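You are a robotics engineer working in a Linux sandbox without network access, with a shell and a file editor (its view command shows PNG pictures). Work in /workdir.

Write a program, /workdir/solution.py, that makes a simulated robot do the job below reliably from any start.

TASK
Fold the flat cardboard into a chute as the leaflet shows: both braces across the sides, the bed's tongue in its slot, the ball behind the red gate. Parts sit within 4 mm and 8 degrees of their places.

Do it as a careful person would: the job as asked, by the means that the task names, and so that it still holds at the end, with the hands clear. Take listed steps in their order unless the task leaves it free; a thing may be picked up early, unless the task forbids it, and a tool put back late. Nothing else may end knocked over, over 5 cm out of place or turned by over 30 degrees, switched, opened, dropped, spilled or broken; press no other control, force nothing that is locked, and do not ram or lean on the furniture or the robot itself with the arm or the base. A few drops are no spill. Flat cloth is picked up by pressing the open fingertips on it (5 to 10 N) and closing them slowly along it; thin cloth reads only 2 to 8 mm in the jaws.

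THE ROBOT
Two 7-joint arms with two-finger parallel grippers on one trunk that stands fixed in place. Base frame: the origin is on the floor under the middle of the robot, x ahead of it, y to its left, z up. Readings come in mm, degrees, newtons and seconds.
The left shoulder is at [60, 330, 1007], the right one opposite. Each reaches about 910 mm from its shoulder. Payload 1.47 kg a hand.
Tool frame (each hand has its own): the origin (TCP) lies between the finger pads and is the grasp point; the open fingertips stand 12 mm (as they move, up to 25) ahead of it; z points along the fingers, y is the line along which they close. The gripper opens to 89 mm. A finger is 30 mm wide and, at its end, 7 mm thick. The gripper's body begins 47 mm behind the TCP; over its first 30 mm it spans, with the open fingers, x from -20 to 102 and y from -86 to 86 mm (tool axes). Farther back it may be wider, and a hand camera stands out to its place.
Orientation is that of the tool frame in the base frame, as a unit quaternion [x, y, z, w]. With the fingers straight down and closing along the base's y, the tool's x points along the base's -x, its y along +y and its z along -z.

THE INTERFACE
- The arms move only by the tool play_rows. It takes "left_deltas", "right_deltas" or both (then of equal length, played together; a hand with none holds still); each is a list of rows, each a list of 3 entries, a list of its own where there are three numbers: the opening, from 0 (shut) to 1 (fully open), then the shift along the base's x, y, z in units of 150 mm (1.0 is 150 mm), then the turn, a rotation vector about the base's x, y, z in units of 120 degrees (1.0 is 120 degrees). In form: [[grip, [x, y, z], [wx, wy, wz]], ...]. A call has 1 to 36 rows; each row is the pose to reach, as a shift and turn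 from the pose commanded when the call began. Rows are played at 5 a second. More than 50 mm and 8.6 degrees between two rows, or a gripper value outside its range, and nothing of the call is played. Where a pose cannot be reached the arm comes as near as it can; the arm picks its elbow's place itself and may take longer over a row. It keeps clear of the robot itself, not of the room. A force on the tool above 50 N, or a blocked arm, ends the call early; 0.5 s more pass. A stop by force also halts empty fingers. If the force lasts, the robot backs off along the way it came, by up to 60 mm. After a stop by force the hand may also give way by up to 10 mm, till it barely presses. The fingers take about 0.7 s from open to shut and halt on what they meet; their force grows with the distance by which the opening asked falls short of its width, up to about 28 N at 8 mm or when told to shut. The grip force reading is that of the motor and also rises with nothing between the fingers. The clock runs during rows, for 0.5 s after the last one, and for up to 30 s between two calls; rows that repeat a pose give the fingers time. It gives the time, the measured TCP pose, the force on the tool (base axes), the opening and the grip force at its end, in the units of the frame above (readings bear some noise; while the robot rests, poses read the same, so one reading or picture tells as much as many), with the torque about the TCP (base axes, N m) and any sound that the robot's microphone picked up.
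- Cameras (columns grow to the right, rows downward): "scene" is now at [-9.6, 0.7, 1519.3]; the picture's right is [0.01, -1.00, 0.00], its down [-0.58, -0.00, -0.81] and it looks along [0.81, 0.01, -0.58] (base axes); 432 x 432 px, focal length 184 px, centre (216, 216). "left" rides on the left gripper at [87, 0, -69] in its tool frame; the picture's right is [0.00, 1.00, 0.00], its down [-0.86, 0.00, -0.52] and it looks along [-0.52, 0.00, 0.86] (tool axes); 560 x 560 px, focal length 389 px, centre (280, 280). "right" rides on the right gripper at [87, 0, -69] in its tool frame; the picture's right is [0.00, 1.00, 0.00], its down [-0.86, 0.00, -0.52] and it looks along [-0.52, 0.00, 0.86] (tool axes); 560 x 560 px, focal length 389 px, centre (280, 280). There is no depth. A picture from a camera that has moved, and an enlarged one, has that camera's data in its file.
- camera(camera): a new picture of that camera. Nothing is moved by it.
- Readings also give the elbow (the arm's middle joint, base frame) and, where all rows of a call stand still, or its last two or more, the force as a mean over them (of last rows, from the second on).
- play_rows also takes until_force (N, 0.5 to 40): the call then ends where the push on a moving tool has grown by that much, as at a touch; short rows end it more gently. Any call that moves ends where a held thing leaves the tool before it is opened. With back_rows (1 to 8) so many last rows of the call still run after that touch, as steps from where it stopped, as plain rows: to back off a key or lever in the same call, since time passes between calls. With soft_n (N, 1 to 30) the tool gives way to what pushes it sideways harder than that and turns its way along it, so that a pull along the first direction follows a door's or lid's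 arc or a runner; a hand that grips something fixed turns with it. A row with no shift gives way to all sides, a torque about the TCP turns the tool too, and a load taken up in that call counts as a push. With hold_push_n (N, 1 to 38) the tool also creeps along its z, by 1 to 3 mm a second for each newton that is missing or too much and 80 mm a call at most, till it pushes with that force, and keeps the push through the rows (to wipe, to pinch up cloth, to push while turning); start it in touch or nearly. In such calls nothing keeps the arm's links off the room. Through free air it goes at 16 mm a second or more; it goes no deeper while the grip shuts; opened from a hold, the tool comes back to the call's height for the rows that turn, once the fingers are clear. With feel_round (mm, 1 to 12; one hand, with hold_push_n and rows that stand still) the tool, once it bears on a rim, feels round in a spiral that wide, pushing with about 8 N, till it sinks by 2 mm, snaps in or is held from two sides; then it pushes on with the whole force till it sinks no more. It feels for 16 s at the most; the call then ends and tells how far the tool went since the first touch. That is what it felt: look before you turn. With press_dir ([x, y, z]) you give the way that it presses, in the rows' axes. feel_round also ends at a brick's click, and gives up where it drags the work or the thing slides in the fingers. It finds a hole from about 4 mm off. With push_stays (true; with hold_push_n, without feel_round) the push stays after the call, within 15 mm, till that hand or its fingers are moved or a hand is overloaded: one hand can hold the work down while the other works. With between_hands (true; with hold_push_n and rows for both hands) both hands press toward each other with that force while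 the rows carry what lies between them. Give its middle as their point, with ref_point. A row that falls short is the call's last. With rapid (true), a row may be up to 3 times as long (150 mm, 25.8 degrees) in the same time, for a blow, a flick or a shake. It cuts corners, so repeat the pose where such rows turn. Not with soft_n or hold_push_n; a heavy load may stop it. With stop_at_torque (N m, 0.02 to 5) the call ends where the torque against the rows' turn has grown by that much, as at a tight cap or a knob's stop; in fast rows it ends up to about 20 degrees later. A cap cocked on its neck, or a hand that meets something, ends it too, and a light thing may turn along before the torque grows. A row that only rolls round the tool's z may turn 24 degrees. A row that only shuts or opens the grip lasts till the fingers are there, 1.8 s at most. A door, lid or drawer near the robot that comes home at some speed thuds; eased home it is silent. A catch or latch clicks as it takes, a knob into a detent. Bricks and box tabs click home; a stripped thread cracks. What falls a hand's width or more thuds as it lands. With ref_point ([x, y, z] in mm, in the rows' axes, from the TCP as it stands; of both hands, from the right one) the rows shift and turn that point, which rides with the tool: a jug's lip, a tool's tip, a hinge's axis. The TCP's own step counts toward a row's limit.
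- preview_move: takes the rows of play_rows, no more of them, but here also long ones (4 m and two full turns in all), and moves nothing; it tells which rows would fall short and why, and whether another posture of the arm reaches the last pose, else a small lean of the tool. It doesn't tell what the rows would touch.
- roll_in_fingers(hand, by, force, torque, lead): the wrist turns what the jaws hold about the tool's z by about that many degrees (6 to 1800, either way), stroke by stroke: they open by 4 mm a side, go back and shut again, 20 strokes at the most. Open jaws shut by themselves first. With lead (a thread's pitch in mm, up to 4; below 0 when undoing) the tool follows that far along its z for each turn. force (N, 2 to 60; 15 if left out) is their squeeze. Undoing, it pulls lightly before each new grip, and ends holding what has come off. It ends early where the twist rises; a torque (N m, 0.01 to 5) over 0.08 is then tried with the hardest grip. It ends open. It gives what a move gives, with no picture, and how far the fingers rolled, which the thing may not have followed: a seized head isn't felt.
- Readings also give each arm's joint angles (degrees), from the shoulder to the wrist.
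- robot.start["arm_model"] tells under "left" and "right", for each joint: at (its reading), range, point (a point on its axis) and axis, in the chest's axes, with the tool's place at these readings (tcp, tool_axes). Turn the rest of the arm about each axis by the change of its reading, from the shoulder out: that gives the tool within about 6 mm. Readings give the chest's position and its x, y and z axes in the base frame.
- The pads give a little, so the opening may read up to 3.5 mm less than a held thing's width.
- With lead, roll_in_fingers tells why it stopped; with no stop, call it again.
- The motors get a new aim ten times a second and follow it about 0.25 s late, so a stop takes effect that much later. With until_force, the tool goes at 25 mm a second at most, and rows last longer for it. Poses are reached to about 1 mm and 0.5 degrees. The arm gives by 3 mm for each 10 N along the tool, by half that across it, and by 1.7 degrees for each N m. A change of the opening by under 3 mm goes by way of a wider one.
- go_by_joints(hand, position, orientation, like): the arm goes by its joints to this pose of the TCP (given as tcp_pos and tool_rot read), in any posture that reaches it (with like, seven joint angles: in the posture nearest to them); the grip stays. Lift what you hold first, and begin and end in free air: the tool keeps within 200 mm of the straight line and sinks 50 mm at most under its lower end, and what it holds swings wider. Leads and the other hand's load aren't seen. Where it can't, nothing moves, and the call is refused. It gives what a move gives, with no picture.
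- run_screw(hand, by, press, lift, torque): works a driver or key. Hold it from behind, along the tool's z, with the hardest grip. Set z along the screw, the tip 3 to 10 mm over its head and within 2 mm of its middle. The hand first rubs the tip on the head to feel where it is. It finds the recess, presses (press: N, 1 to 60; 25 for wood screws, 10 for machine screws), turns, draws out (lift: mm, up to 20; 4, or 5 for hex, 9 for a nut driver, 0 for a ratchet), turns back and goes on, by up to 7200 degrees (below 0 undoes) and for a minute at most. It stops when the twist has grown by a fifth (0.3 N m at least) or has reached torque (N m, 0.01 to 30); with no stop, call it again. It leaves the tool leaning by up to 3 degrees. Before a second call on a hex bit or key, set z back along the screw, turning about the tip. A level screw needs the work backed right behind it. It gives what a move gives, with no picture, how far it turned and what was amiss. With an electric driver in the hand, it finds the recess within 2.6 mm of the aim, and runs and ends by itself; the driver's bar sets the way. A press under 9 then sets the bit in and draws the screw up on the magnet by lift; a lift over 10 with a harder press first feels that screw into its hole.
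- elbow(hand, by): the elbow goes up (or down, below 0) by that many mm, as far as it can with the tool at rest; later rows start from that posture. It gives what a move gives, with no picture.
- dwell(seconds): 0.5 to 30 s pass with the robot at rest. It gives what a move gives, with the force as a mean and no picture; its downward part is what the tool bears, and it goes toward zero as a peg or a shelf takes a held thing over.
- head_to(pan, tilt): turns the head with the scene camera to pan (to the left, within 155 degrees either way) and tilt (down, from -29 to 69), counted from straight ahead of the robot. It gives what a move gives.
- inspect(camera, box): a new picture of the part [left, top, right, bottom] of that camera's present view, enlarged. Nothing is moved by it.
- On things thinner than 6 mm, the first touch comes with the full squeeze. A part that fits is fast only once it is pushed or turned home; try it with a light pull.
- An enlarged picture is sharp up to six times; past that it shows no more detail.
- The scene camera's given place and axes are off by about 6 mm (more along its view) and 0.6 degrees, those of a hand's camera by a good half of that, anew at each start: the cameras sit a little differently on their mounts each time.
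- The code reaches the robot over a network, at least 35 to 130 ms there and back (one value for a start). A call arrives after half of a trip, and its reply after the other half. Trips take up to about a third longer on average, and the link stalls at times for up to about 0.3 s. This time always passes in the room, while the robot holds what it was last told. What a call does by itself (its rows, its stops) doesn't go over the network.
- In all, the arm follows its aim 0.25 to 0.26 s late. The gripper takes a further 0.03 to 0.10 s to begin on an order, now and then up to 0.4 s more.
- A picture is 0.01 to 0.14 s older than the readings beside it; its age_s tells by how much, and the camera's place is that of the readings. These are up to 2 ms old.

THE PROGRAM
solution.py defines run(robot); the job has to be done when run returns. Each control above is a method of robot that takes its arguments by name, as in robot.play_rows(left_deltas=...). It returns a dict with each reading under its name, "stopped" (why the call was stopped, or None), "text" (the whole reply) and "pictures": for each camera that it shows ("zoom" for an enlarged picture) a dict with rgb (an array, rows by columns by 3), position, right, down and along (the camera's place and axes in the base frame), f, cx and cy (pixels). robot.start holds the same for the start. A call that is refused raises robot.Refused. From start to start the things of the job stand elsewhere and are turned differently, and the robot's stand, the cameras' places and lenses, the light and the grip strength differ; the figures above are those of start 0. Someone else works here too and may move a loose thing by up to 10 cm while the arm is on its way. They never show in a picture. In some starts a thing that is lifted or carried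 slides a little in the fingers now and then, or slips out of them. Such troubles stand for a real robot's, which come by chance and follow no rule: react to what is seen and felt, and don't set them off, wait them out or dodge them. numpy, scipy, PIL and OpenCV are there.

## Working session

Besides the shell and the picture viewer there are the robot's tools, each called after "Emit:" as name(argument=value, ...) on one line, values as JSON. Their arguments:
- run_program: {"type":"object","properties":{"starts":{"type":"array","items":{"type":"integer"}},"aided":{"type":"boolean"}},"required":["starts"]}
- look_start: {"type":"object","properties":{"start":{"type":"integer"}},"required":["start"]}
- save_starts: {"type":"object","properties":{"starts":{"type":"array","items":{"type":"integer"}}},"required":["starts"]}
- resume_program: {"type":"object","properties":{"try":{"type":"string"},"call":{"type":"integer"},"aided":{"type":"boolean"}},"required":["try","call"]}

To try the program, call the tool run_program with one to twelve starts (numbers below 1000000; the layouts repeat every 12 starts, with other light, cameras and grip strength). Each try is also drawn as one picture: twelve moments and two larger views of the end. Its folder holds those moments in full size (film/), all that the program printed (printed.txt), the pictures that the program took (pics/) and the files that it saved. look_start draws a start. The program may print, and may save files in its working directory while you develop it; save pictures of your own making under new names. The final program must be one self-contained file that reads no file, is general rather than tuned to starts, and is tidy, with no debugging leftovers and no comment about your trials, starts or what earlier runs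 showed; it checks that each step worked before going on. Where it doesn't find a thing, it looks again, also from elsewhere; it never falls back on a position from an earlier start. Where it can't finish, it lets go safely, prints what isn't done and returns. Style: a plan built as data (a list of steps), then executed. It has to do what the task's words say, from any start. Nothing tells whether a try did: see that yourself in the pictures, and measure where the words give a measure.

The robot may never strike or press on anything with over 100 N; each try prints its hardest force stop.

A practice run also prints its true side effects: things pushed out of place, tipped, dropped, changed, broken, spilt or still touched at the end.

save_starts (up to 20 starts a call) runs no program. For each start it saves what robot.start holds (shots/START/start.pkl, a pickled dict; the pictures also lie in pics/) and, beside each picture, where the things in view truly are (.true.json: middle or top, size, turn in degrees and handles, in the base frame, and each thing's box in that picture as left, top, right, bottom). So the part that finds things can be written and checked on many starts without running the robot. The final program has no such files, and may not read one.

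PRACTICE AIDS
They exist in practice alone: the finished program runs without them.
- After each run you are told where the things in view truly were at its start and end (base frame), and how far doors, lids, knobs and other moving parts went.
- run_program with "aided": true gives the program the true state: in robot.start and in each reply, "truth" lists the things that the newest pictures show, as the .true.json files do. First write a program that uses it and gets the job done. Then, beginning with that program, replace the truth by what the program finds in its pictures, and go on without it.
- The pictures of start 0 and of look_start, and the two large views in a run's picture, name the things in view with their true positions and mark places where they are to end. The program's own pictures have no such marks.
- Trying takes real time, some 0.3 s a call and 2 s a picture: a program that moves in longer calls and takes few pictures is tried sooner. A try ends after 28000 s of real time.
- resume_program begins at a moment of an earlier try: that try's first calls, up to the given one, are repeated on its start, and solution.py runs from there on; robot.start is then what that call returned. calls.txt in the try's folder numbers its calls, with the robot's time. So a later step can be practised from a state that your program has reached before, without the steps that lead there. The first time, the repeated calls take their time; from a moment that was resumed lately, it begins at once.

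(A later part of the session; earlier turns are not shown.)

Emit:
run_program(starts=[72,73,74,75,76,77,78,79,80,81,82,83], aided=false)

```text
start 72: the program ran to its end; ended at 659 s after 371 calls; force stops 0; side effects: none; picture: runs/081_start72/film.png
truly, at the start (base frame, mm): fold-up chute middle [684.0, 202.0, 741.0], turned -98.0 degrees; tall brace middle [709.0, -68.0, 785.0], turned -2.0 degrees; low brace middle [717.0, 2.0, 767.0], turned -2.0 degrees; red gate middle [587.0, 7.0, 784.0], turned -2.0 degrees; orange ball middle [589.0, -63.0, 771.0], turned -92.0 degrees; fold-up chute near side middle [618.0, 235.0, 741.0], turned to 0.0 degrees (shut 90.0, open 0.0); yellow towel middle [625.0, -311.0, 768.0]; small parts board middle [651.0, -31.0, 751.0], turned -92.0 degrees; fold-up chute back wall middle [707.0, 373.0, 741.0], turned to -0.0 degrees (shut 90.0, open 0.0); fold-up chute far side middle [757.0, 217.0, 741.0], turned to 0.0 degrees (shut 90.0, open 0.0)
truly, at the end (base frame, mm): fold-up chute middle [560.0, 324.0, 741.0], turned -92.0 degrees; tall brace middle [563.0, 424.0, 776.0], turned -2.0 degrees; low brace middle [560.0, 314.0, 758.0], turned -2.0 degrees; red gate middle [562.0, 378.0, 837.0], turned -2.0 degrees; orange ball middle [562.0, 401.0, 833.0], turned -52.0 degrees; fold-up chute near side middle [532.0, 349.0, 783.0], turned to 89.1 degrees (shut 90.0, open 0.0); fold-up chute long bed middle [561.0, 333.0, 785.0], turned to 108.7 degrees (shut 109.0, open 0.0); fold-up chute far side middle [589.0, 348.0, 783.0], turned to 89.6 degrees (shut 90.0, open 0.0); fold-up chute back wall middle [564.0, 454.0, 784.0], turned to 90.2 degrees (shut 90.0, open 0.0); yellow towel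 middle [625.0, -311.0, 768.0]
truly, parts that move: fold-up chute near side turns from 90 (shut) to 0 (open) degrees: 0 at the start, -0.1 to 123 on the way, 89.1 at the end; fold-up chute back wall turns from 90 (shut) to 0 (open) degrees: -0 at the start, -0 to 112.2 on the way, 90.2 at the end; fold-up chute far side turns from 90 (shut) to 0 (open) degrees: 0 at the start, 0 to 123 on the way, 89.6 at the end; fold-up chute long bed turns from 109 (shut) to 0 (open) degrees: 0 at the start, -2 to 108.7 on the way, 108.7 at the end
fit the low brace: stopped in row 10 (left hand): the held thing left the tool; the commanded pose is now the measured one
The chute is built and the ball is behind its gate.

start 73: the program ran to its end; ended at 606 s after 345 calls; force stops 0; side effects: none; picture: runs/081_start73/film.png
truly, at the start (base frame, mm): fold-up chute middle [626.0, 145.0, 741.0], turned -93.0 degrees; tall brace middle [699.0, -169.0, 785.0], turned 1.0 degrees; low brace middle [702.0, -99.0, 767.0], turned 1.0 degrees; red gate middle [572.0, -102.0, 784.0], turned 1.0 degrees; orange ball middle [492.0, -241.0, 761.0], turned 120.0 degrees; fold-up chute near side middle [557.0, 174.0, 741.0], turned to 0.0 degrees (shut 90.0, open 0.0); yellow towel middle [575.0, -411.0, 768.0]; fold-up chute far side middle [697.0, 166.0, 741.0], turned to 0.0 degrees (shut 90.0, open 0.0); fold-up chute back wall middle [636.0, 317.0, 741.0], turned to -0.0 degrees (shut 90.0, open 0.0); small parts board middle [638.0, -136.0, 751.0], turned -89.0 degrees
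truly, at the end (base frame, mm): fold-up chute middle [558.0, 215.0, 741.0], turned -93.0 degrees; tall brace middle [564.0, 315.0, 776.0], turned -3.0 degrees; low brace middle [557.0, 204.0, 758.0], turned -3.0 degrees; red gate middle [562.0, 269.0, 837.0], turned -3.0 degrees; orange ball middle [562.0, 292.0, 833.0], turned -92.0 degrees; fold-up chute near side middle [531.0, 241.0, 783.0], turned to 90.2 degrees (shut 90.0, open 0.0); fold-up chute long bed middle [558.0, 223.0, 785.0], turned to 108.4 degrees (shut 109.0, open 0.0); fold-up chute far side middle [588.0, 238.0, 783.0], turned to 88.5 degrees (shut 90.0, open 0.0); fold-up chute back wall middle [565.0, 344.0, 784.0], turned to 90.5 degrees (shut 90.0, open 0.0); yellow towel middle [575.0, -411.0, 768.0]
truly, parts that move: fold-up chute near side turns from 90 (shut) to 0 (open) degrees: 0 at the start, 0 to 121.6 on the way, 90.2 at the end; fold-up chute far side turns from 90 (shut) to 0 (open) degrees: 0 at the start, 0 to 124 on the way, 88.5 at the end; fold-up chute back wall turns from 90 (shut) to 0 (open) degrees: -0 at the start, -0 to 112.1 on the way, 90.5 at the end; fold-up chute long bed turns from 109 (shut) to 0 (open) degrees: 0 at the start, -2 to 108.6 on the way, 108.4 at the end
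The chute is built and the ball is behind its gate.

start 74: the program ran to its end; ended at 698 s after 388 calls; force stops 0; side effects: none; picture: runs/081_start74/film.png
truly, at the start (base frame, mm): fold-up chute middle [604.0, 121.0, 741.0], turned -102.0 degrees; tall brace middle [710.0, -177.0, 785.0], turned -6.0 degrees; low brace middle [723.0, -108.0, 767.0], turned -6.0 degrees; red gate middle [594.0, -94.0, 784.0], turned -6.0 degrees; orange ball middle [591.0, -164.0, 771.0], turned -96.0 degrees; yellow towel middle [575.0, -411.0, 768.0]; small parts board middle [655.0, -136.0, 751.0], turned -96.0 degrees; fold-up chute near side middle [540.0, 159.0, 741.0], turned to 0.0 degrees (shut 90.0, open 0.0)
truly, at the end (base frame, mm): fold-up chute middle [558.0, 220.0, 741.0], turned -91.0 degrees; tall brace middle [560.0, 321.0, 776.0], turned -1.0 degrees; low brace middle [558.0, 210.0, 758.0], turned -1.0 degrees; red gate middle [560.0, 274.0, 837.0], turned -1.0 degrees; orange ball middle [558.0, 297.0, 833.0], turned -5.0 degrees; fold-up chute near side middle [531.0, 245.0, 783.0], turned to 90.9 degrees (shut 90.0, open 0.0); fold-up chute long bed middle [558.0, 229.0, 785.0], turned to 108.5 degrees (shut 109.0, open 0.0); fold-up chute far side middle [588.0, 244.0, 783.0], turned to 87.9 degrees (shut 90.0, open 0.0); fold-up chute back wall middle [560.0, 350.0, 784.0], turned to 90.4 degrees (shut 90.0, open 0.0); yellow towel middle [575.0, -411.0, 768.0]
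truly, parts that move: fold-up chute near side turns from 90 (shut) to 0 (open) degrees: 0 at the start, 0 to 126.4 on the way, 90.9 at the end; fold-up chute back wall turns from 90 (shut) to 0 (open) degrees: -0 at the start, -0 to 112 on the way, 90.4 at the end; fold-up chute long bed turns from 109 (shut) to 0 (open) degrees: 0 at the start, -2.1 to 108.6 on the way, 108.5 at the end; fold-up chute far side turns from 90 (shut) to 0 (open) degrees: 0 at the start, 0 to 120.7 on the way, 87.9 at the end
slide the cardboard within reach: the check failed
fit the low brace: stopped in row 13 (left hand): the held thing left the tool; the commanded pose is now the measured one
The chute is built and the ball is behind its gate.

start 75: the program ran to its end; ended at 636 s after 360 calls; force stops 0; side effects: none; picture: runs/081_start75/film.png
truly, at the start (base frame, mm): fold-up chute middle [591.0, 131.0, 741.0], turned -109.0 degrees; tall brace middle [729.0, -140.0, 785.0], turned -1.0 degrees; low brace middle [735.0, -70.0, 767.0], turned -1.0 degrees; red gate middle [605.0, -69.0, 784.0], turned -1.0 degrees; orange ball middle [609.0, -139.0, 771.0], turned -95.0 degrees; yellow towel middle [575.0, -361.0, 768.0]; fold-up chute near side middle [533.0, 176.0, 741.0], turned to 0.0 degrees (shut 90.0, open 0.0); small parts board middle [670.0, -104.0, 751.0], turned -91.0 degrees; fold-up chute far side middle [665.0, 132.0, 741.0], turned to 0.0 degrees (shut 90.0, open 0.0)
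truly, at the end (base frame, mm): fold-up chute middle [559.0, 249.0, 741.0], turned -92.0 degrees; tall brace middle [562.0, 349.0, 776.0], turned -2.0 degrees; low brace middle [559.0, 238.0, 758.0], turned -2.0 degrees; red gate middle [560.0, 303.0, 837.0], turned -2.0 degrees; orange ball middle [561.0, 326.0, 833.0], turned -126.0 degrees; fold-up chute near side middle [531.0, 274.0, 783.0], turned to 88.9 degrees (shut 90.0, open 0.0); fold-up chute long bed middle [560.0, 255.0, 785.0], turned to 107.4 degrees (shut 109.0, open 0.0); fold-up chute far side middle [588.0, 272.0, 783.0], turned to 89.8 degrees (shut 90.0, open 0.0); fold-up chute back wall middle [563.0, 377.0, 784.0], turned to 91.5 degrees (shut 90.0, open 0.0); yellow towel middle [575.0, -361.0, 768.0]
truly, parts that move: fold-up chute near side turns from 90 (shut) to 0 (open) degrees: 0 at the start, 0 to 121.7 on the way, 88.9 at the end; fold-up chute far side turns from 90 (shut) to 0 (open) degrees: 0 at the start, 0 to 123.7 on the way, 89.8 at the end; fold-up chute back wall turns from 90 (shut) to 0 (open) degrees: -0 at the start, -0 to 112.2 on the way, 91.5 at the end; fold-up chute long bed turns from 109 (shut) to 0 (open) degrees: 0 at the start, -2.3 to 107.4 on the way, 107.4 at the end
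slide the cardboard within reach: the check failed
The chute is built and the ball is behind its gate.

start 76: the program ran to its end; ended at 754 s after 411 calls; force stops 0; side effects: none; picture: runs/081_start76/film.png
truly, at the start (base frame, mm): fold-up chute middle [558.0, 240.0, 741.0], turned -93.0 degrees; tall brace middle [611.0, -71.0, 785.0], turned -3.0 degrees; low brace middle [620.0, -1.0, 767.0], turned -3.0 degrees; red gate middle [490.0, 6.0, 784.0], turned -3.0 degrees; orange ball middle [491.0, -64.0, 771.0], turned -93.0 degrees; fold-up chute near side middle [490.0, 269.0, 741.0], turned to 0.0 degrees (shut 90.0, open 0.0); fold-up chute back wall middle [568.0, 413.0, 741.0], turned to -0.0 degrees (shut 90.0, open 0.0); fold-up chute far side middle [629.0, 261.0, 741.0], turned to 0.0 degrees (shut 90.0, open 0.0); small parts board middle [553.0, -33.0, 751.0], turned -93.0 degrees; yellow towel middle [525.0, -311.0, 768.0]; fold-up chute long bed middle [578.0, 583.0, 741.0], turned to 0.0 degrees (shut 109.0, open 0.0); chute leaflet middle [863.0, 252.0, 873.0], turned -81.0 degrees
truly, at the end (base frame, mm): fold-up chute middle [560.0, 325.0, 741.0], turned -93.0 degrees; tall brace middle [565.0, 425.0, 776.0], turned -3.0 degrees; low brace middle [560.0, 315.0, 758.0], turned -3.0 degrees; red gate middle [563.0, 379.0, 837.0], turned -3.0 degrees; orange ball middle [563.0, 402.0, 833.0], turned -44.0 degrees; fold-up chute near side middle [533.0, 351.0, 783.0], turned to 89.8 degrees (shut 90.0, open 0.0); fold-up chute long bed middle [560.0, 333.0, 785.0], turned to 107.6 degrees (shut 109.0, open 0.0); fold-up chute far side middle [590.0, 349.0, 783.0], turned to 89.0 degrees (shut 90.0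, open 0.0); fold-up chute back wall middle [566.0, 454.0, 784.0], turned to 91.3 degrees (shut 90.0, open 0.0); yellow towel middle [525.0, -311.0, 768.0]; chute leaflet middle [863.0, 252.0, 873.0], turned -81.0 degrees
truly, parts that move: fold-up chute near side turns from 90 (shut) to 0 (open) degrees: 0 at the start, 0 to 124.9 on the way, 89.8 at the end; fold-up chute back wall turns from 90 (shut) to 0 (open) degrees: -0 at the start, -0 to 112.2 on the way, 91.3 at the end; fold-up chute far side turns from 90 (shut) to 0 (open) degrees: 0 at the start, 0 to 126 on the way, 89 at the end; fold-up chute long bed turns from 109 (shut) to 0 (open) degrees: 0 at the start, -2.3 to 107.6 on the way, 107.6 at the end
fit the low brace: the left hand is empty
The chute is built and the ball is behind its gate.

start 77: the program ran to its end; ended at 622 s after 337 calls; force stops 0; side effects: none; picture: runs/081_start77/film.png
truly, at the start (base frame, mm): fold-up chute middle [643.0, 167.0, 741.0], turned -95.0 degrees; tall brace middle [751.0, -122.0, 785.0], turned 0.0 degrees; low brace middle [756.0, -52.0, 767.0], turned 0.0 degrees; red gate middle [626.0, -53.0, 784.0], turned 0.0 degrees; orange ball middle [631.0, -123.0, 771.0], turned -90.0 degrees; fold-up chute near side middle [576.0, 198.0, 741.0], turned to 0.0 degrees (shut 90.0, open 0.0); yellow towel middle [575.0, -361.0, 768.0]; fold-up chute back wall middle [658.0, 339.0, 741.0], turned to -0.0 degrees (shut 90.0, open 0.0); fold-up chute far side middle [715.0, 186.0, 741.0], turned to 0.0 degrees (shut 90.0, open 0.0); small parts board middle [691.0, -88.0, 751.0], turned -90.0 degrees
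truly, at the end (base frame, mm): fold-up chute middle [559.0, 265.0, 741.0], turned -91.0 degrees; tall brace middle [561.0, 366.0, 776.0], turned -1.0 degrees; low brace middle [558.0, 254.0, 758.0], turned -1.0 degrees; red gate middle [560.0, 319.0, 837.0], turned -1.0 degrees; orange ball middle [558.0, 342.0, 833.0], turned -32.0 degrees; fold-up chute near side middle [531.0, 290.0, 783.0], turned to 89.9 degrees (shut 90.0, open 0.0); fold-up chute long bed middle [559.0, 272.0, 785.0], turned to 107.4 degrees (shut 109.0, open 0.0); fold-up chute far side middle [588.0, 289.0, 783.0], turned to 88.9 degrees (shut 90.0, open 0.0); fold-up chute back wall middle [561.0, 394.0, 784.0], turned to 91.5 degrees (shut 90.0, open 0.0); yellow towel middle [575.0, -361.0, 768.0]
truly, parts that move: fold-up chute near side turns from 90 (shut) to 0 (open) degrees: 0 at the start, 0 to 122 on the way, 89.9 at the end; fold-up chute back wall turns from 90 (shut) to 0 (open) degrees: -0 at the start, -0 to 112.1 on the way, 91.5 at the end; fold-up chute far side turns from 90 (shut) to 0 (open) degrees: 0 at the start, 0 to 123.3 on the way, 88.9 at the end; fold-up chute long bed turns from 109 (shut) to 0 (open) degrees: 0 at the start, -2.2 to 107.5 on the way, 107.4 at the end
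The chute is built and the ball is behind its gate.

start 78: the program ran to its end; ended at 952 s after 529 calls; force stops 0; side effects: none; picture: runs/081_start78/film.png
truly, at the start (base frame, mm): fold-up chute middle [671.0, 174.0, 741.0], turned -95.0 degrees; tall brace middle [713.0, -142.0, 785.0], turned -12.0 degrees; low brace middle [732.0, -75.0, 767.0], turned -12.0 degrees; red gate middle [605.0, -48.0, 784.0], turned -12.0 degrees; orange ball middle [596.0, -118.0, 771.0], turned -102.0 degrees; fold-up chute near side middle [604.0, 204.0, 741.0], turned to 0.0 degrees (shut 90.0, open 0.0); yellow towel middle [625.0, -361.0, 768.0]; small parts board middle [662.0, -96.0, 751.0], turned -102.0 degrees; fold-up chute far side middle [743.0, 193.0, 741.0], turned to 0.0 degrees (shut 90.0, open 0.0); fold-up chute back wall middle [685.0, 346.0, 741.0], turned to -0.0 degrees (shut 90.0, open 0.0)
truly, at the end (base frame, mm): fold-up chute middle [562.0, 273.0, 741.0], turned -93.0 degrees; tall brace middle [566.0, 372.0, 776.0], turned -3.0 degrees; low brace middle [561.0, 262.0, 758.0], turned -3.0 degrees; red gate middle [563.0, 327.0, 837.0], turned -3.0 degrees; orange ball middle [565.0, 350.0, 833.0], turned -56.0 degrees; fold-up chute near side middle [534.0, 298.0, 783.0], turned to 88.5 degrees (shut 90.0, open 0.0); fold-up chute long bed middle [562.0, 281.0, 785.0], turned to 108.7 degrees (shut 109.0, open 0.0); fold-up chute far side middle [591.0, 296.0, 783.0], turned to 90.1 degrees (shut 90.0, open 0.0); fold-up chute back wall middle [568.0, 402.0, 784.0], turned to 90.2 degrees (shut 90.0, open 0.0); yellow towel middle [625.0, -361.0, 768.0]
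truly, parts that move: fold-up chute near side turns from 90 (shut) to 0 (open) degrees: 0 at the start, 0 to 120.2 on the way, 88.5 at the end; fold-up chute far side turns from 90 (shut) to 0 (open) degrees: 0 at the start, 0 to 124.7 on the way, 90.1 at the end; fold-up chute back wall turns from 90 (shut) to 0 (open) degrees: -0 at the start, -0 to 112.2 on the way, 90.2 at the end; fold-up chute long bed turns from 109 (shut) to 0 (open) degrees: 0 at the start, -2.1 to 108.8 on the way, 108.7 at the end
fit the tall brace: stopped in row 12 (left hand): the held thing left the tool; the commanded pose is now the measured one
fit the red gate: stopped in row 11 (left hand): the held thing left the tool; the commanded pose is now the measured one
fit the red gate: the right hand's pinch missed
The chute is built and the ball is behind its gate.

start 79: the program ran to its end; ended at 598 s after 336 calls; force stops 0; side effects: none; picture: runs/081_start79/film.png
truly, at the start (base frame, mm): fold-up chute middle [637.0, 144.0, 741.0], turned -86.0 degrees; tall brace middle [712.0, -179.0, 785.0], turned -3.0 degrees; low brace middle [721.0, -109.0, 767.0], turned -3.0 degrees; red gate middle [591.0, -101.0, 784.0], turned -3.0 degrees; orange ball middle [592.0, -171.0, 771.0], turned -93.0 degrees; yellow towel middle [575.0, -411.0, 768.0]; fold-up chute near side middle [566.0, 164.0, 741.0], turned to 0.0 degrees (shut 90.0, open 0.0); small parts board middle [654.0, -140.0, 751.0], turned -93.0 degrees; fold-up chute back wall middle [624.0, 317.0, 741.0], turned to -0.0 degrees (shut 90.0, open 0.0); fold-up chute far side middle [705.0, 174.0, 741.0], turned to 0.0 degrees (shut 90.0, open 0.0)
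truly, at the end (base frame, mm): fold-up chute middle [561.0, 205.0, 741.0], turned -91.0 degrees; tall brace middle [563.0, 305.0, 776.0], turned -1.0 degrees; low brace middle [561.0, 195.0, 758.0], turned -1.0 degrees; red gate middle [561.0, 259.0, 837.0], turned -1.0 degrees; orange ball middle [563.0, 282.0, 833.0], turned -112.0 degrees; fold-up chute near side middle [532.0, 230.0, 783.0], turned to 88.4 degrees (shut 90.0, open 0.0); fold-up chute long bed middle [561.0, 213.0, 785.0], turned to 107.8 degrees (shut 109.0, open 0.0); fold-up chute far side middle [589.0, 229.0, 783.0], turned to 90.3 degrees (shut 90.0, open 0.0); fold-up chute back wall middle [563.0, 334.0, 784.0], turned to 91.1 degrees (shut 90.0, open 0.0); yellow towel middle [575.0, -411.0, 768.0]; chute leaflet middle [921.0, 182.0, 873.0], turned -99.0 degrees
truly, parts that move: fold-up chute near side turns from 90 (shut) to 0 (open) degrees: 0 at the start, 0 to 120.4 on the way, 88.4 at the end; fold-up chute back wall turns from 90 (shut) to 0 (open) degrees: -0 at the start, -0 to 112.2 on the way, 91.1 at the end; fold-up chute far side turns from 90 (shut) to 0 (open) degrees: 0 at the start, 0 to 125.9 on the way, 90.3 at the end; fold-up chute long bed turns from 109 (shut) to 0 (open) degrees: 0 at the start, -2 to 108 on the way, 107.8 at the end
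The chute is built and the ball is behind its gate.

start 80: the program ran to its end; ended at 917 s after 500 calls; force stops 0; side effects: none; picture: runs/081_start80/film.png
truly, at the start (base frame, mm): fold-up chute middle [601.0, 202.0, 741.0], turned -109.0 degrees; tall brace middle [612.0, -120.0, 785.0], turned -4.0 degrees; low brace middle [621.0, -50.0, 767.0], turned -4.0 degrees; red gate middle [491.0, -42.0, 784.0], turned -4.0 degrees; orange ball middle [492.0, -113.0, 771.0], turned -94.0 degrees; fold-up chute near side middle [543.0, 247.0, 741.0], turned to 0.0 degrees (shut 90.0, open 0.0); small parts board middle [554.0, -81.0, 751.0], turned -94.0 degrees; yellow towel middle [525.0, -361.0, 768.0]; fold-up chute far side middle [676.0, 203.0, 741.0], turned to 0.0 degrees (shut 90.0, open 0.0); fold-up chute back wall middle [656.0, 365.0, 741.0], turned to -0.0 degrees (shut 90.0, open 0.0)
truly, at the end (base frame, mm): fold-up chute middle [562.0, 271.0, 741.0], turned -91.0 degrees; tall brace middle [564.0, 371.0, 776.0], turned -1.0 degrees; low brace middle [561.0, 260.0, 758.0], turned -1.0 degrees; red gate middle [562.0, 325.0, 837.0], turned -1.0 degrees; orange ball middle [564.0, 348.0, 833.0], turned -41.0 degrees; fold-up chute near side middle [533.0, 296.0, 783.0], turned to 88.6 degrees (shut 90.0, open 0.0); fold-up chute long bed middle [562.0, 278.0, 785.0], turned to 107.7 degrees (shut 109.0, open 0.0); fold-up chute far side middle [590.0, 295.0, 783.0], turned to 90.0 degrees (shut 90.0, open 0.0); fold-up chute back wall middle [565.0, 400.0, 784.0], turned to 91.2 degrees (shut 90.0, open 0.0); yellow towel middle [525.0, -361.0, 768.0]; chute leaflet middle [884.0, 193.0, 873.0], turned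 -93.0 degrees
truly, parts that move: fold-up chute near side turns from 90 (shut) to 0 (open) degrees: 0 at the start, 0 to 119.2 on the way, 88.6 at the end; fold-up chute far side turns from 90 (shut) to 0 (open) degrees: 0 at the start, 0 to 126 on the way, 90 at the end; fold-up chute back wall turns from 90 (shut) to 0 (open) degrees: -0 at the start, -0 to 112.1 on the way, 91.2 at the end; fold-up chute long bed turns from 109 (shut) to 0 (open) degrees: 0 at the start, -2.2 to 107.7 on the way, 107.7 at the end
slide the cardboard within reach: the check failed
fit the tall brace: stopped in row 18 (left hand): the held thing left the tool; the commanded pose is now the measured one
fit the tall brace: stopped in row 11 (left hand): the held thing left the tool; the commanded pose is now the measured one
fit the tall brace: stopped in row 8 (left hand): the held thing left the tool; the commanded pose is now the measured one
fit the low brace: stopped in row 3 (left hand): the held thing left the tool; the commanded pose is now the measured one
The chute is built and the ball is behind its gate.

start 81: the program ran to its end; ended at 627 s after 358 calls; force stops 0; side effects: none; picture: runs/081_start81/film.png
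truly, at the start (base frame, mm): fold-up chute middle [649.0, 67.0, 741.0], turned -92.0 degrees; tall brace middle [705.0, -220.0, 785.0], turned 9.0 degrees; low brace middle [699.0, -150.0, 767.0], turned 9.0 degrees; red gate middle [571.0, -171.0, 784.0], turned 9.0 degrees; orange ball middle [587.0, -239.0, 771.0], turned -81.0 degrees; fold-up chute near side middle [580.0, 95.0, 741.0], turned to 0.0 degrees (shut 90.0, open 0.0); small parts board middle [641.0, -195.0, 751.0], turned -81.0 degrees; yellow towel middle [625.0, -461.0, 768.0]; fold-up chute back wall middle [655.0, 240.0, 741.0], turned to -0.0 degrees (shut 90.0, open 0.0); fold-up chute far side middle [720.0, 89.0, 741.0], turned to 0.0 degrees (shut 90.0, open 0.0)
truly, at the end (base frame, mm): fold-up chute middle [558.0, 179.0, 741.0], turned -90.0 degrees; tall brace middle [558.0, 279.0, 776.0], turned 0.0 degrees; low brace middle [557.0, 168.0, 758.0], turned 0.0 degrees; red gate middle [558.0, 232.0, 837.0], turned 0.0 degrees; orange ball middle [559.0, 256.0, 833.0], turned -54.0 degrees; fold-up chute near side middle [529.0, 203.0, 783.0], turned to 89.3 degrees (shut 90.0, open 0.0); fold-up chute long bed middle [558.0, 186.0, 785.0], turned to 107.8 degrees (shut 109.0, open 0.0); fold-up chute far side middle [586.0, 203.0, 783.0], turned to 89.4 degrees (shut 90.0, open 0.0); fold-up chute back wall middle [558.0, 308.0, 784.0], turned to 91.1 degrees (shut 90.0, open 0.0)
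truly, parts that move: fold-up chute near side turns from 90 (shut) to 0 (open) degrees: 0 at the start, 0 to 126.4 on the way, 89.3 at the end; fold-up chute back wall turns from 90 (shut) to 0 (open) degrees: -0 at the start, -0 to 112.1 on the way, 91.1 at the end; fold-up chute far side turns from 90 (shut) to 0 (open) degrees: 0 at the start, -0.1 to 122.2 on the way, 89.4 at the end; fold-up chute long bed turns from 109 (shut) to 0 (open) degrees: 0 at the start, -2.4 to 107.8 on the way, 107.8 at the end
slide the cardboard within reach: the check failed
fit the red gate: the left hand fell short
The chute is built and the ball is behind its gate.

start 82: the program ran to its end; ended at 594 s after 336 calls; force stops 0; side effects: none; picture: runs/081_start82/film.png
truly, at the start (base frame, mm): fold-up chute middle [623.0, 192.0, 741.0], turned -88.0 degrees; tall brace middle [662.0, -77.0, 785.0], turned -2.0 degrees; low brace middle [670.0, -7.0, 767.0], turned -2.0 degrees; red gate middle [540.0, -2.0, 784.0], turned -2.0 degrees; orange ball middle [542.0, -72.0, 771.0], turned -92.0 degrees; fold-up chute near side middle [552.0, 215.0, 741.0], turned to 0.0 degrees (shut 90.0, open 0.0); yellow towel middle [575.0, -311.0, 768.0]; small parts board middle [603.0, -40.0, 751.0], turned -92.0 degrees; fold-up chute back wall middle [617.0, 365.0, 741.0], turned to -0.0 degrees (shut 90.0, open 0.0); fold-up chute far side middle [692.0, 219.0, 741.0], turned to 0.0 degrees (shut 90.0, open 0.0)
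truly, at the end (base frame, mm): fold-up chute middle [563.0, 318.0, 741.0], turned -93.0 degrees; tall brace middle [567.0, 419.0, 776.0], turned -3.0 degrees; low brace middle [562.0, 308.0, 758.0], turned -3.0 degrees; red gate middle [564.0, 372.0, 837.0], turned -3.0 degrees; orange ball middle [568.0, 395.0, 833.0], turned -48.0 degrees; fold-up chute near side middle [535.0, 344.0, 783.0], turned to 88.4 degrees (shut 90.0, open 0.0); fold-up chute long bed middle [563.0, 326.0, 785.0], turned to 108.0 degrees (shut 109.0, open 0.0); fold-up chute far side middle [592.0, 341.0, 783.0], turned to 90.4 degrees (shut 90.0, open 0.0); fold-up chute back wall middle [569.0, 447.0, 784.0], turned to 90.9 degrees (shut 90.0, open 0.0); yellow towel middle [575.0, -311.0, 768.0]
truly, parts that move: fold-up chute near side turns from 90 (shut) to 0 (open) degrees: 0 at the start, 0 to 120.2 on the way, 88.4 at the end; fold-up chute back wall turns from 90 (shut) to 0 (open) degrees: -0 at the start, -0 to 112 on the way, 90.9 at the end; fold-up chute far side turns from 90 (shut) to 0 (open) degrees: 0 at the start, 0 to 126.1 on the way, 90.4 at the end; fold-up chute long bed turns from 109 (shut) to 0 (open) degrees: 0 at the start, -2.1 to 108.2 on the way, 108 at the end
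The chute is built and the ball is behind its gate.

start 83: the program ran to its end; ended at 594 s after 336 calls; force stops 0; side effects: none; picture: runs/081_start83/film.png
truly, at the start (base frame, mm): fold-up chute middle [716.0, 161.0, 741.0], turned -91.0 degrees; tall brace middle [726.0, -132.0, 785.0], turned -8.0 degrees; low brace middle [741.0, -63.0, 767.0], turned -8.0 degrees; red gate middle [613.0, -45.0, 784.0], turned -8.0 degrees; orange ball middle [608.0, -115.0, 771.0], turned -98.0 degrees; fold-up chute near side middle [646.0, 187.0, 741.0], turned to 0.0 degrees (shut 90.0, open 0.0); yellow towel middle [625.0, -361.0, 768.0]; small parts board middle [672.0, -89.0, 751.0], turned -98.0 degrees; fold-up chute back wall middle [720.0, 333.0, 741.0], turned to -0.0 degrees (shut 90.0, open 0.0); fold-up chute far side middle [786.0, 184.0, 741.0], turned to 0.0 degrees (shut 90.0, open 0.0)
truly, at the end (base frame, mm): fold-up chute middle [557.0, 273.0, 741.0], turned -92.0 degrees; tall brace middle [560.0, 373.0, 776.0], turned -2.0 degrees; low brace middle [557.0, 262.0, 758.0], turned -2.0 degrees; red gate middle [558.0, 327.0, 837.0], turned -2.0 degrees; orange ball middle [559.0, 350.0, 833.0], turned -56.0 degrees; fold-up chute near side middle [529.0, 298.0, 783.0], turned to 89.0 degrees (shut 90.0, open 0.0); fold-up chute long bed middle [557.0, 281.0, 785.0], turned to 108.5 degrees (shut 109.0, open 0.0); fold-up chute far side middle [586.0, 296.0, 783.0], turned to 89.7 degrees (shut 90.0, open 0.0); fold-up chute back wall middle [561.0, 402.0, 784.0], turned to 90.5 degrees (shut 90.0, open 0.0); yellow towel middle [625.0, -361.0, 768.0]
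truly, parts that move: fold-up chute near side turns from 90 (shut) to 0 (open) degrees: 0 at the start, 0 to 123.9 on the way, 89 at the end; fold-up chute back wall turns from 90 (shut) to 0 (open) degrees: -0 at the start, -0 to 112.2 on the way, 90.5 at the end; fold-up chute far side turns from 90 (shut) to 0 (open) degrees: 0 at the start, 0 to 124.3 on the way, 89.7 at the end; fold-up chute long bed turns from 109 (shut) to 0 (open) degrees: 0 at the start, -2.1 to 108.5 on the way, 108.5 at the end
The chute is built and the ball is behind its gate.
```

```bash
cd /workdir && md5sum solution.py main.py && wc -l solution.py && ls -dt */ | head -20 && ls | head -100
```

```text
1453c51ff566a627852e4fa205016f77  solution.py
1453c51ff566a627852e4fa205016f77  main.py
1733 solution.py
runs/
__pycache__/
shots/
src_072/
src_071/
src/
src_066/
src_058/
pics/
start0/
__pycache__
br.sh
build.sh
col.py
dev.py
ed.py
exp1.py
exp2.py
exp3.py
exp4.py
exp5.py
exp6.py
geo.py
good_066.py
good_072.py
k1.py
k10.py
k11.py
k12.py
k13.py
k2.py
k3.py
k4.py
k5.py
k6.py
k7.py
k8.py
k9.py
kin.py
last.sh
lib.py
lib2.py
m.png
m2.png
m_left.png
m_right.png
m_scene.png
main.py
mont.py
o1.py
o2.py
ov.py
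pics
runs
seg.sh
sh.py
shots
sol_dev.py
solution.py
src
src_058
src_066
src_071
src_072
start0
t1.py
t2.py
t_bed.py
tr.py
v1.py
v2.py
v3.py
v4.py
vt.py
vt2.py
vt3.py
x1.py
x2.py
x3.py
x4.py
x5.py
y1.py
y2.py
y3.py
y4.py
y5.py
```

```bash
cd /workdir && ls runs | tail -15 && ls runs/$(ls runs | tail -1) && cat last.sh && cat mont.py
```

```text
078_start71
079_start63
080_start63
081_start72
081_start73
081_start74
081_start75
081_start76
081_start77
081_start78
081_start79
081_start80
081_start81
081_start82
081_start83
calls.txt
film
film.png
pics
printed.txt
solution.py
#!/bin/bash
d=$(ls -d /workdir/runs/* | sort -V | tail -${1:-1} | head -1); echo $d; cat $d/log.txt $d/printed.txt 2>/dev/null | sed -e 's/; the commanded pose.*//' -e 's/\.0\([],]\)/\1/g' -e 's/  */ /g' | cut -c1-${2:-180}
import sys
from PIL import Image, ImageDraw
def mont(fs,out,cols=3,sz=560):
    n=len(fs); W=Image.new('RGB',(sz*cols,sz*((n+cols-1)//cols)))
    for i,f in enumerate(fs):
        im=Image.open(f).convert('RGB').resize((sz,sz),Image.LANCZOS)
        ImageDraw.Draw(im).text((3,3),'/'.join(f.split('/')[-3:]),fill=(255,255,0))
        W.paste(im,(sz*(i%cols),sz*(i//cols)))
    W.save(out)
if __name__=='__main__': mont(sys.argv[4:],sys.argv[1],int(sys.argv[2]),int(sys.argv[3]))
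```

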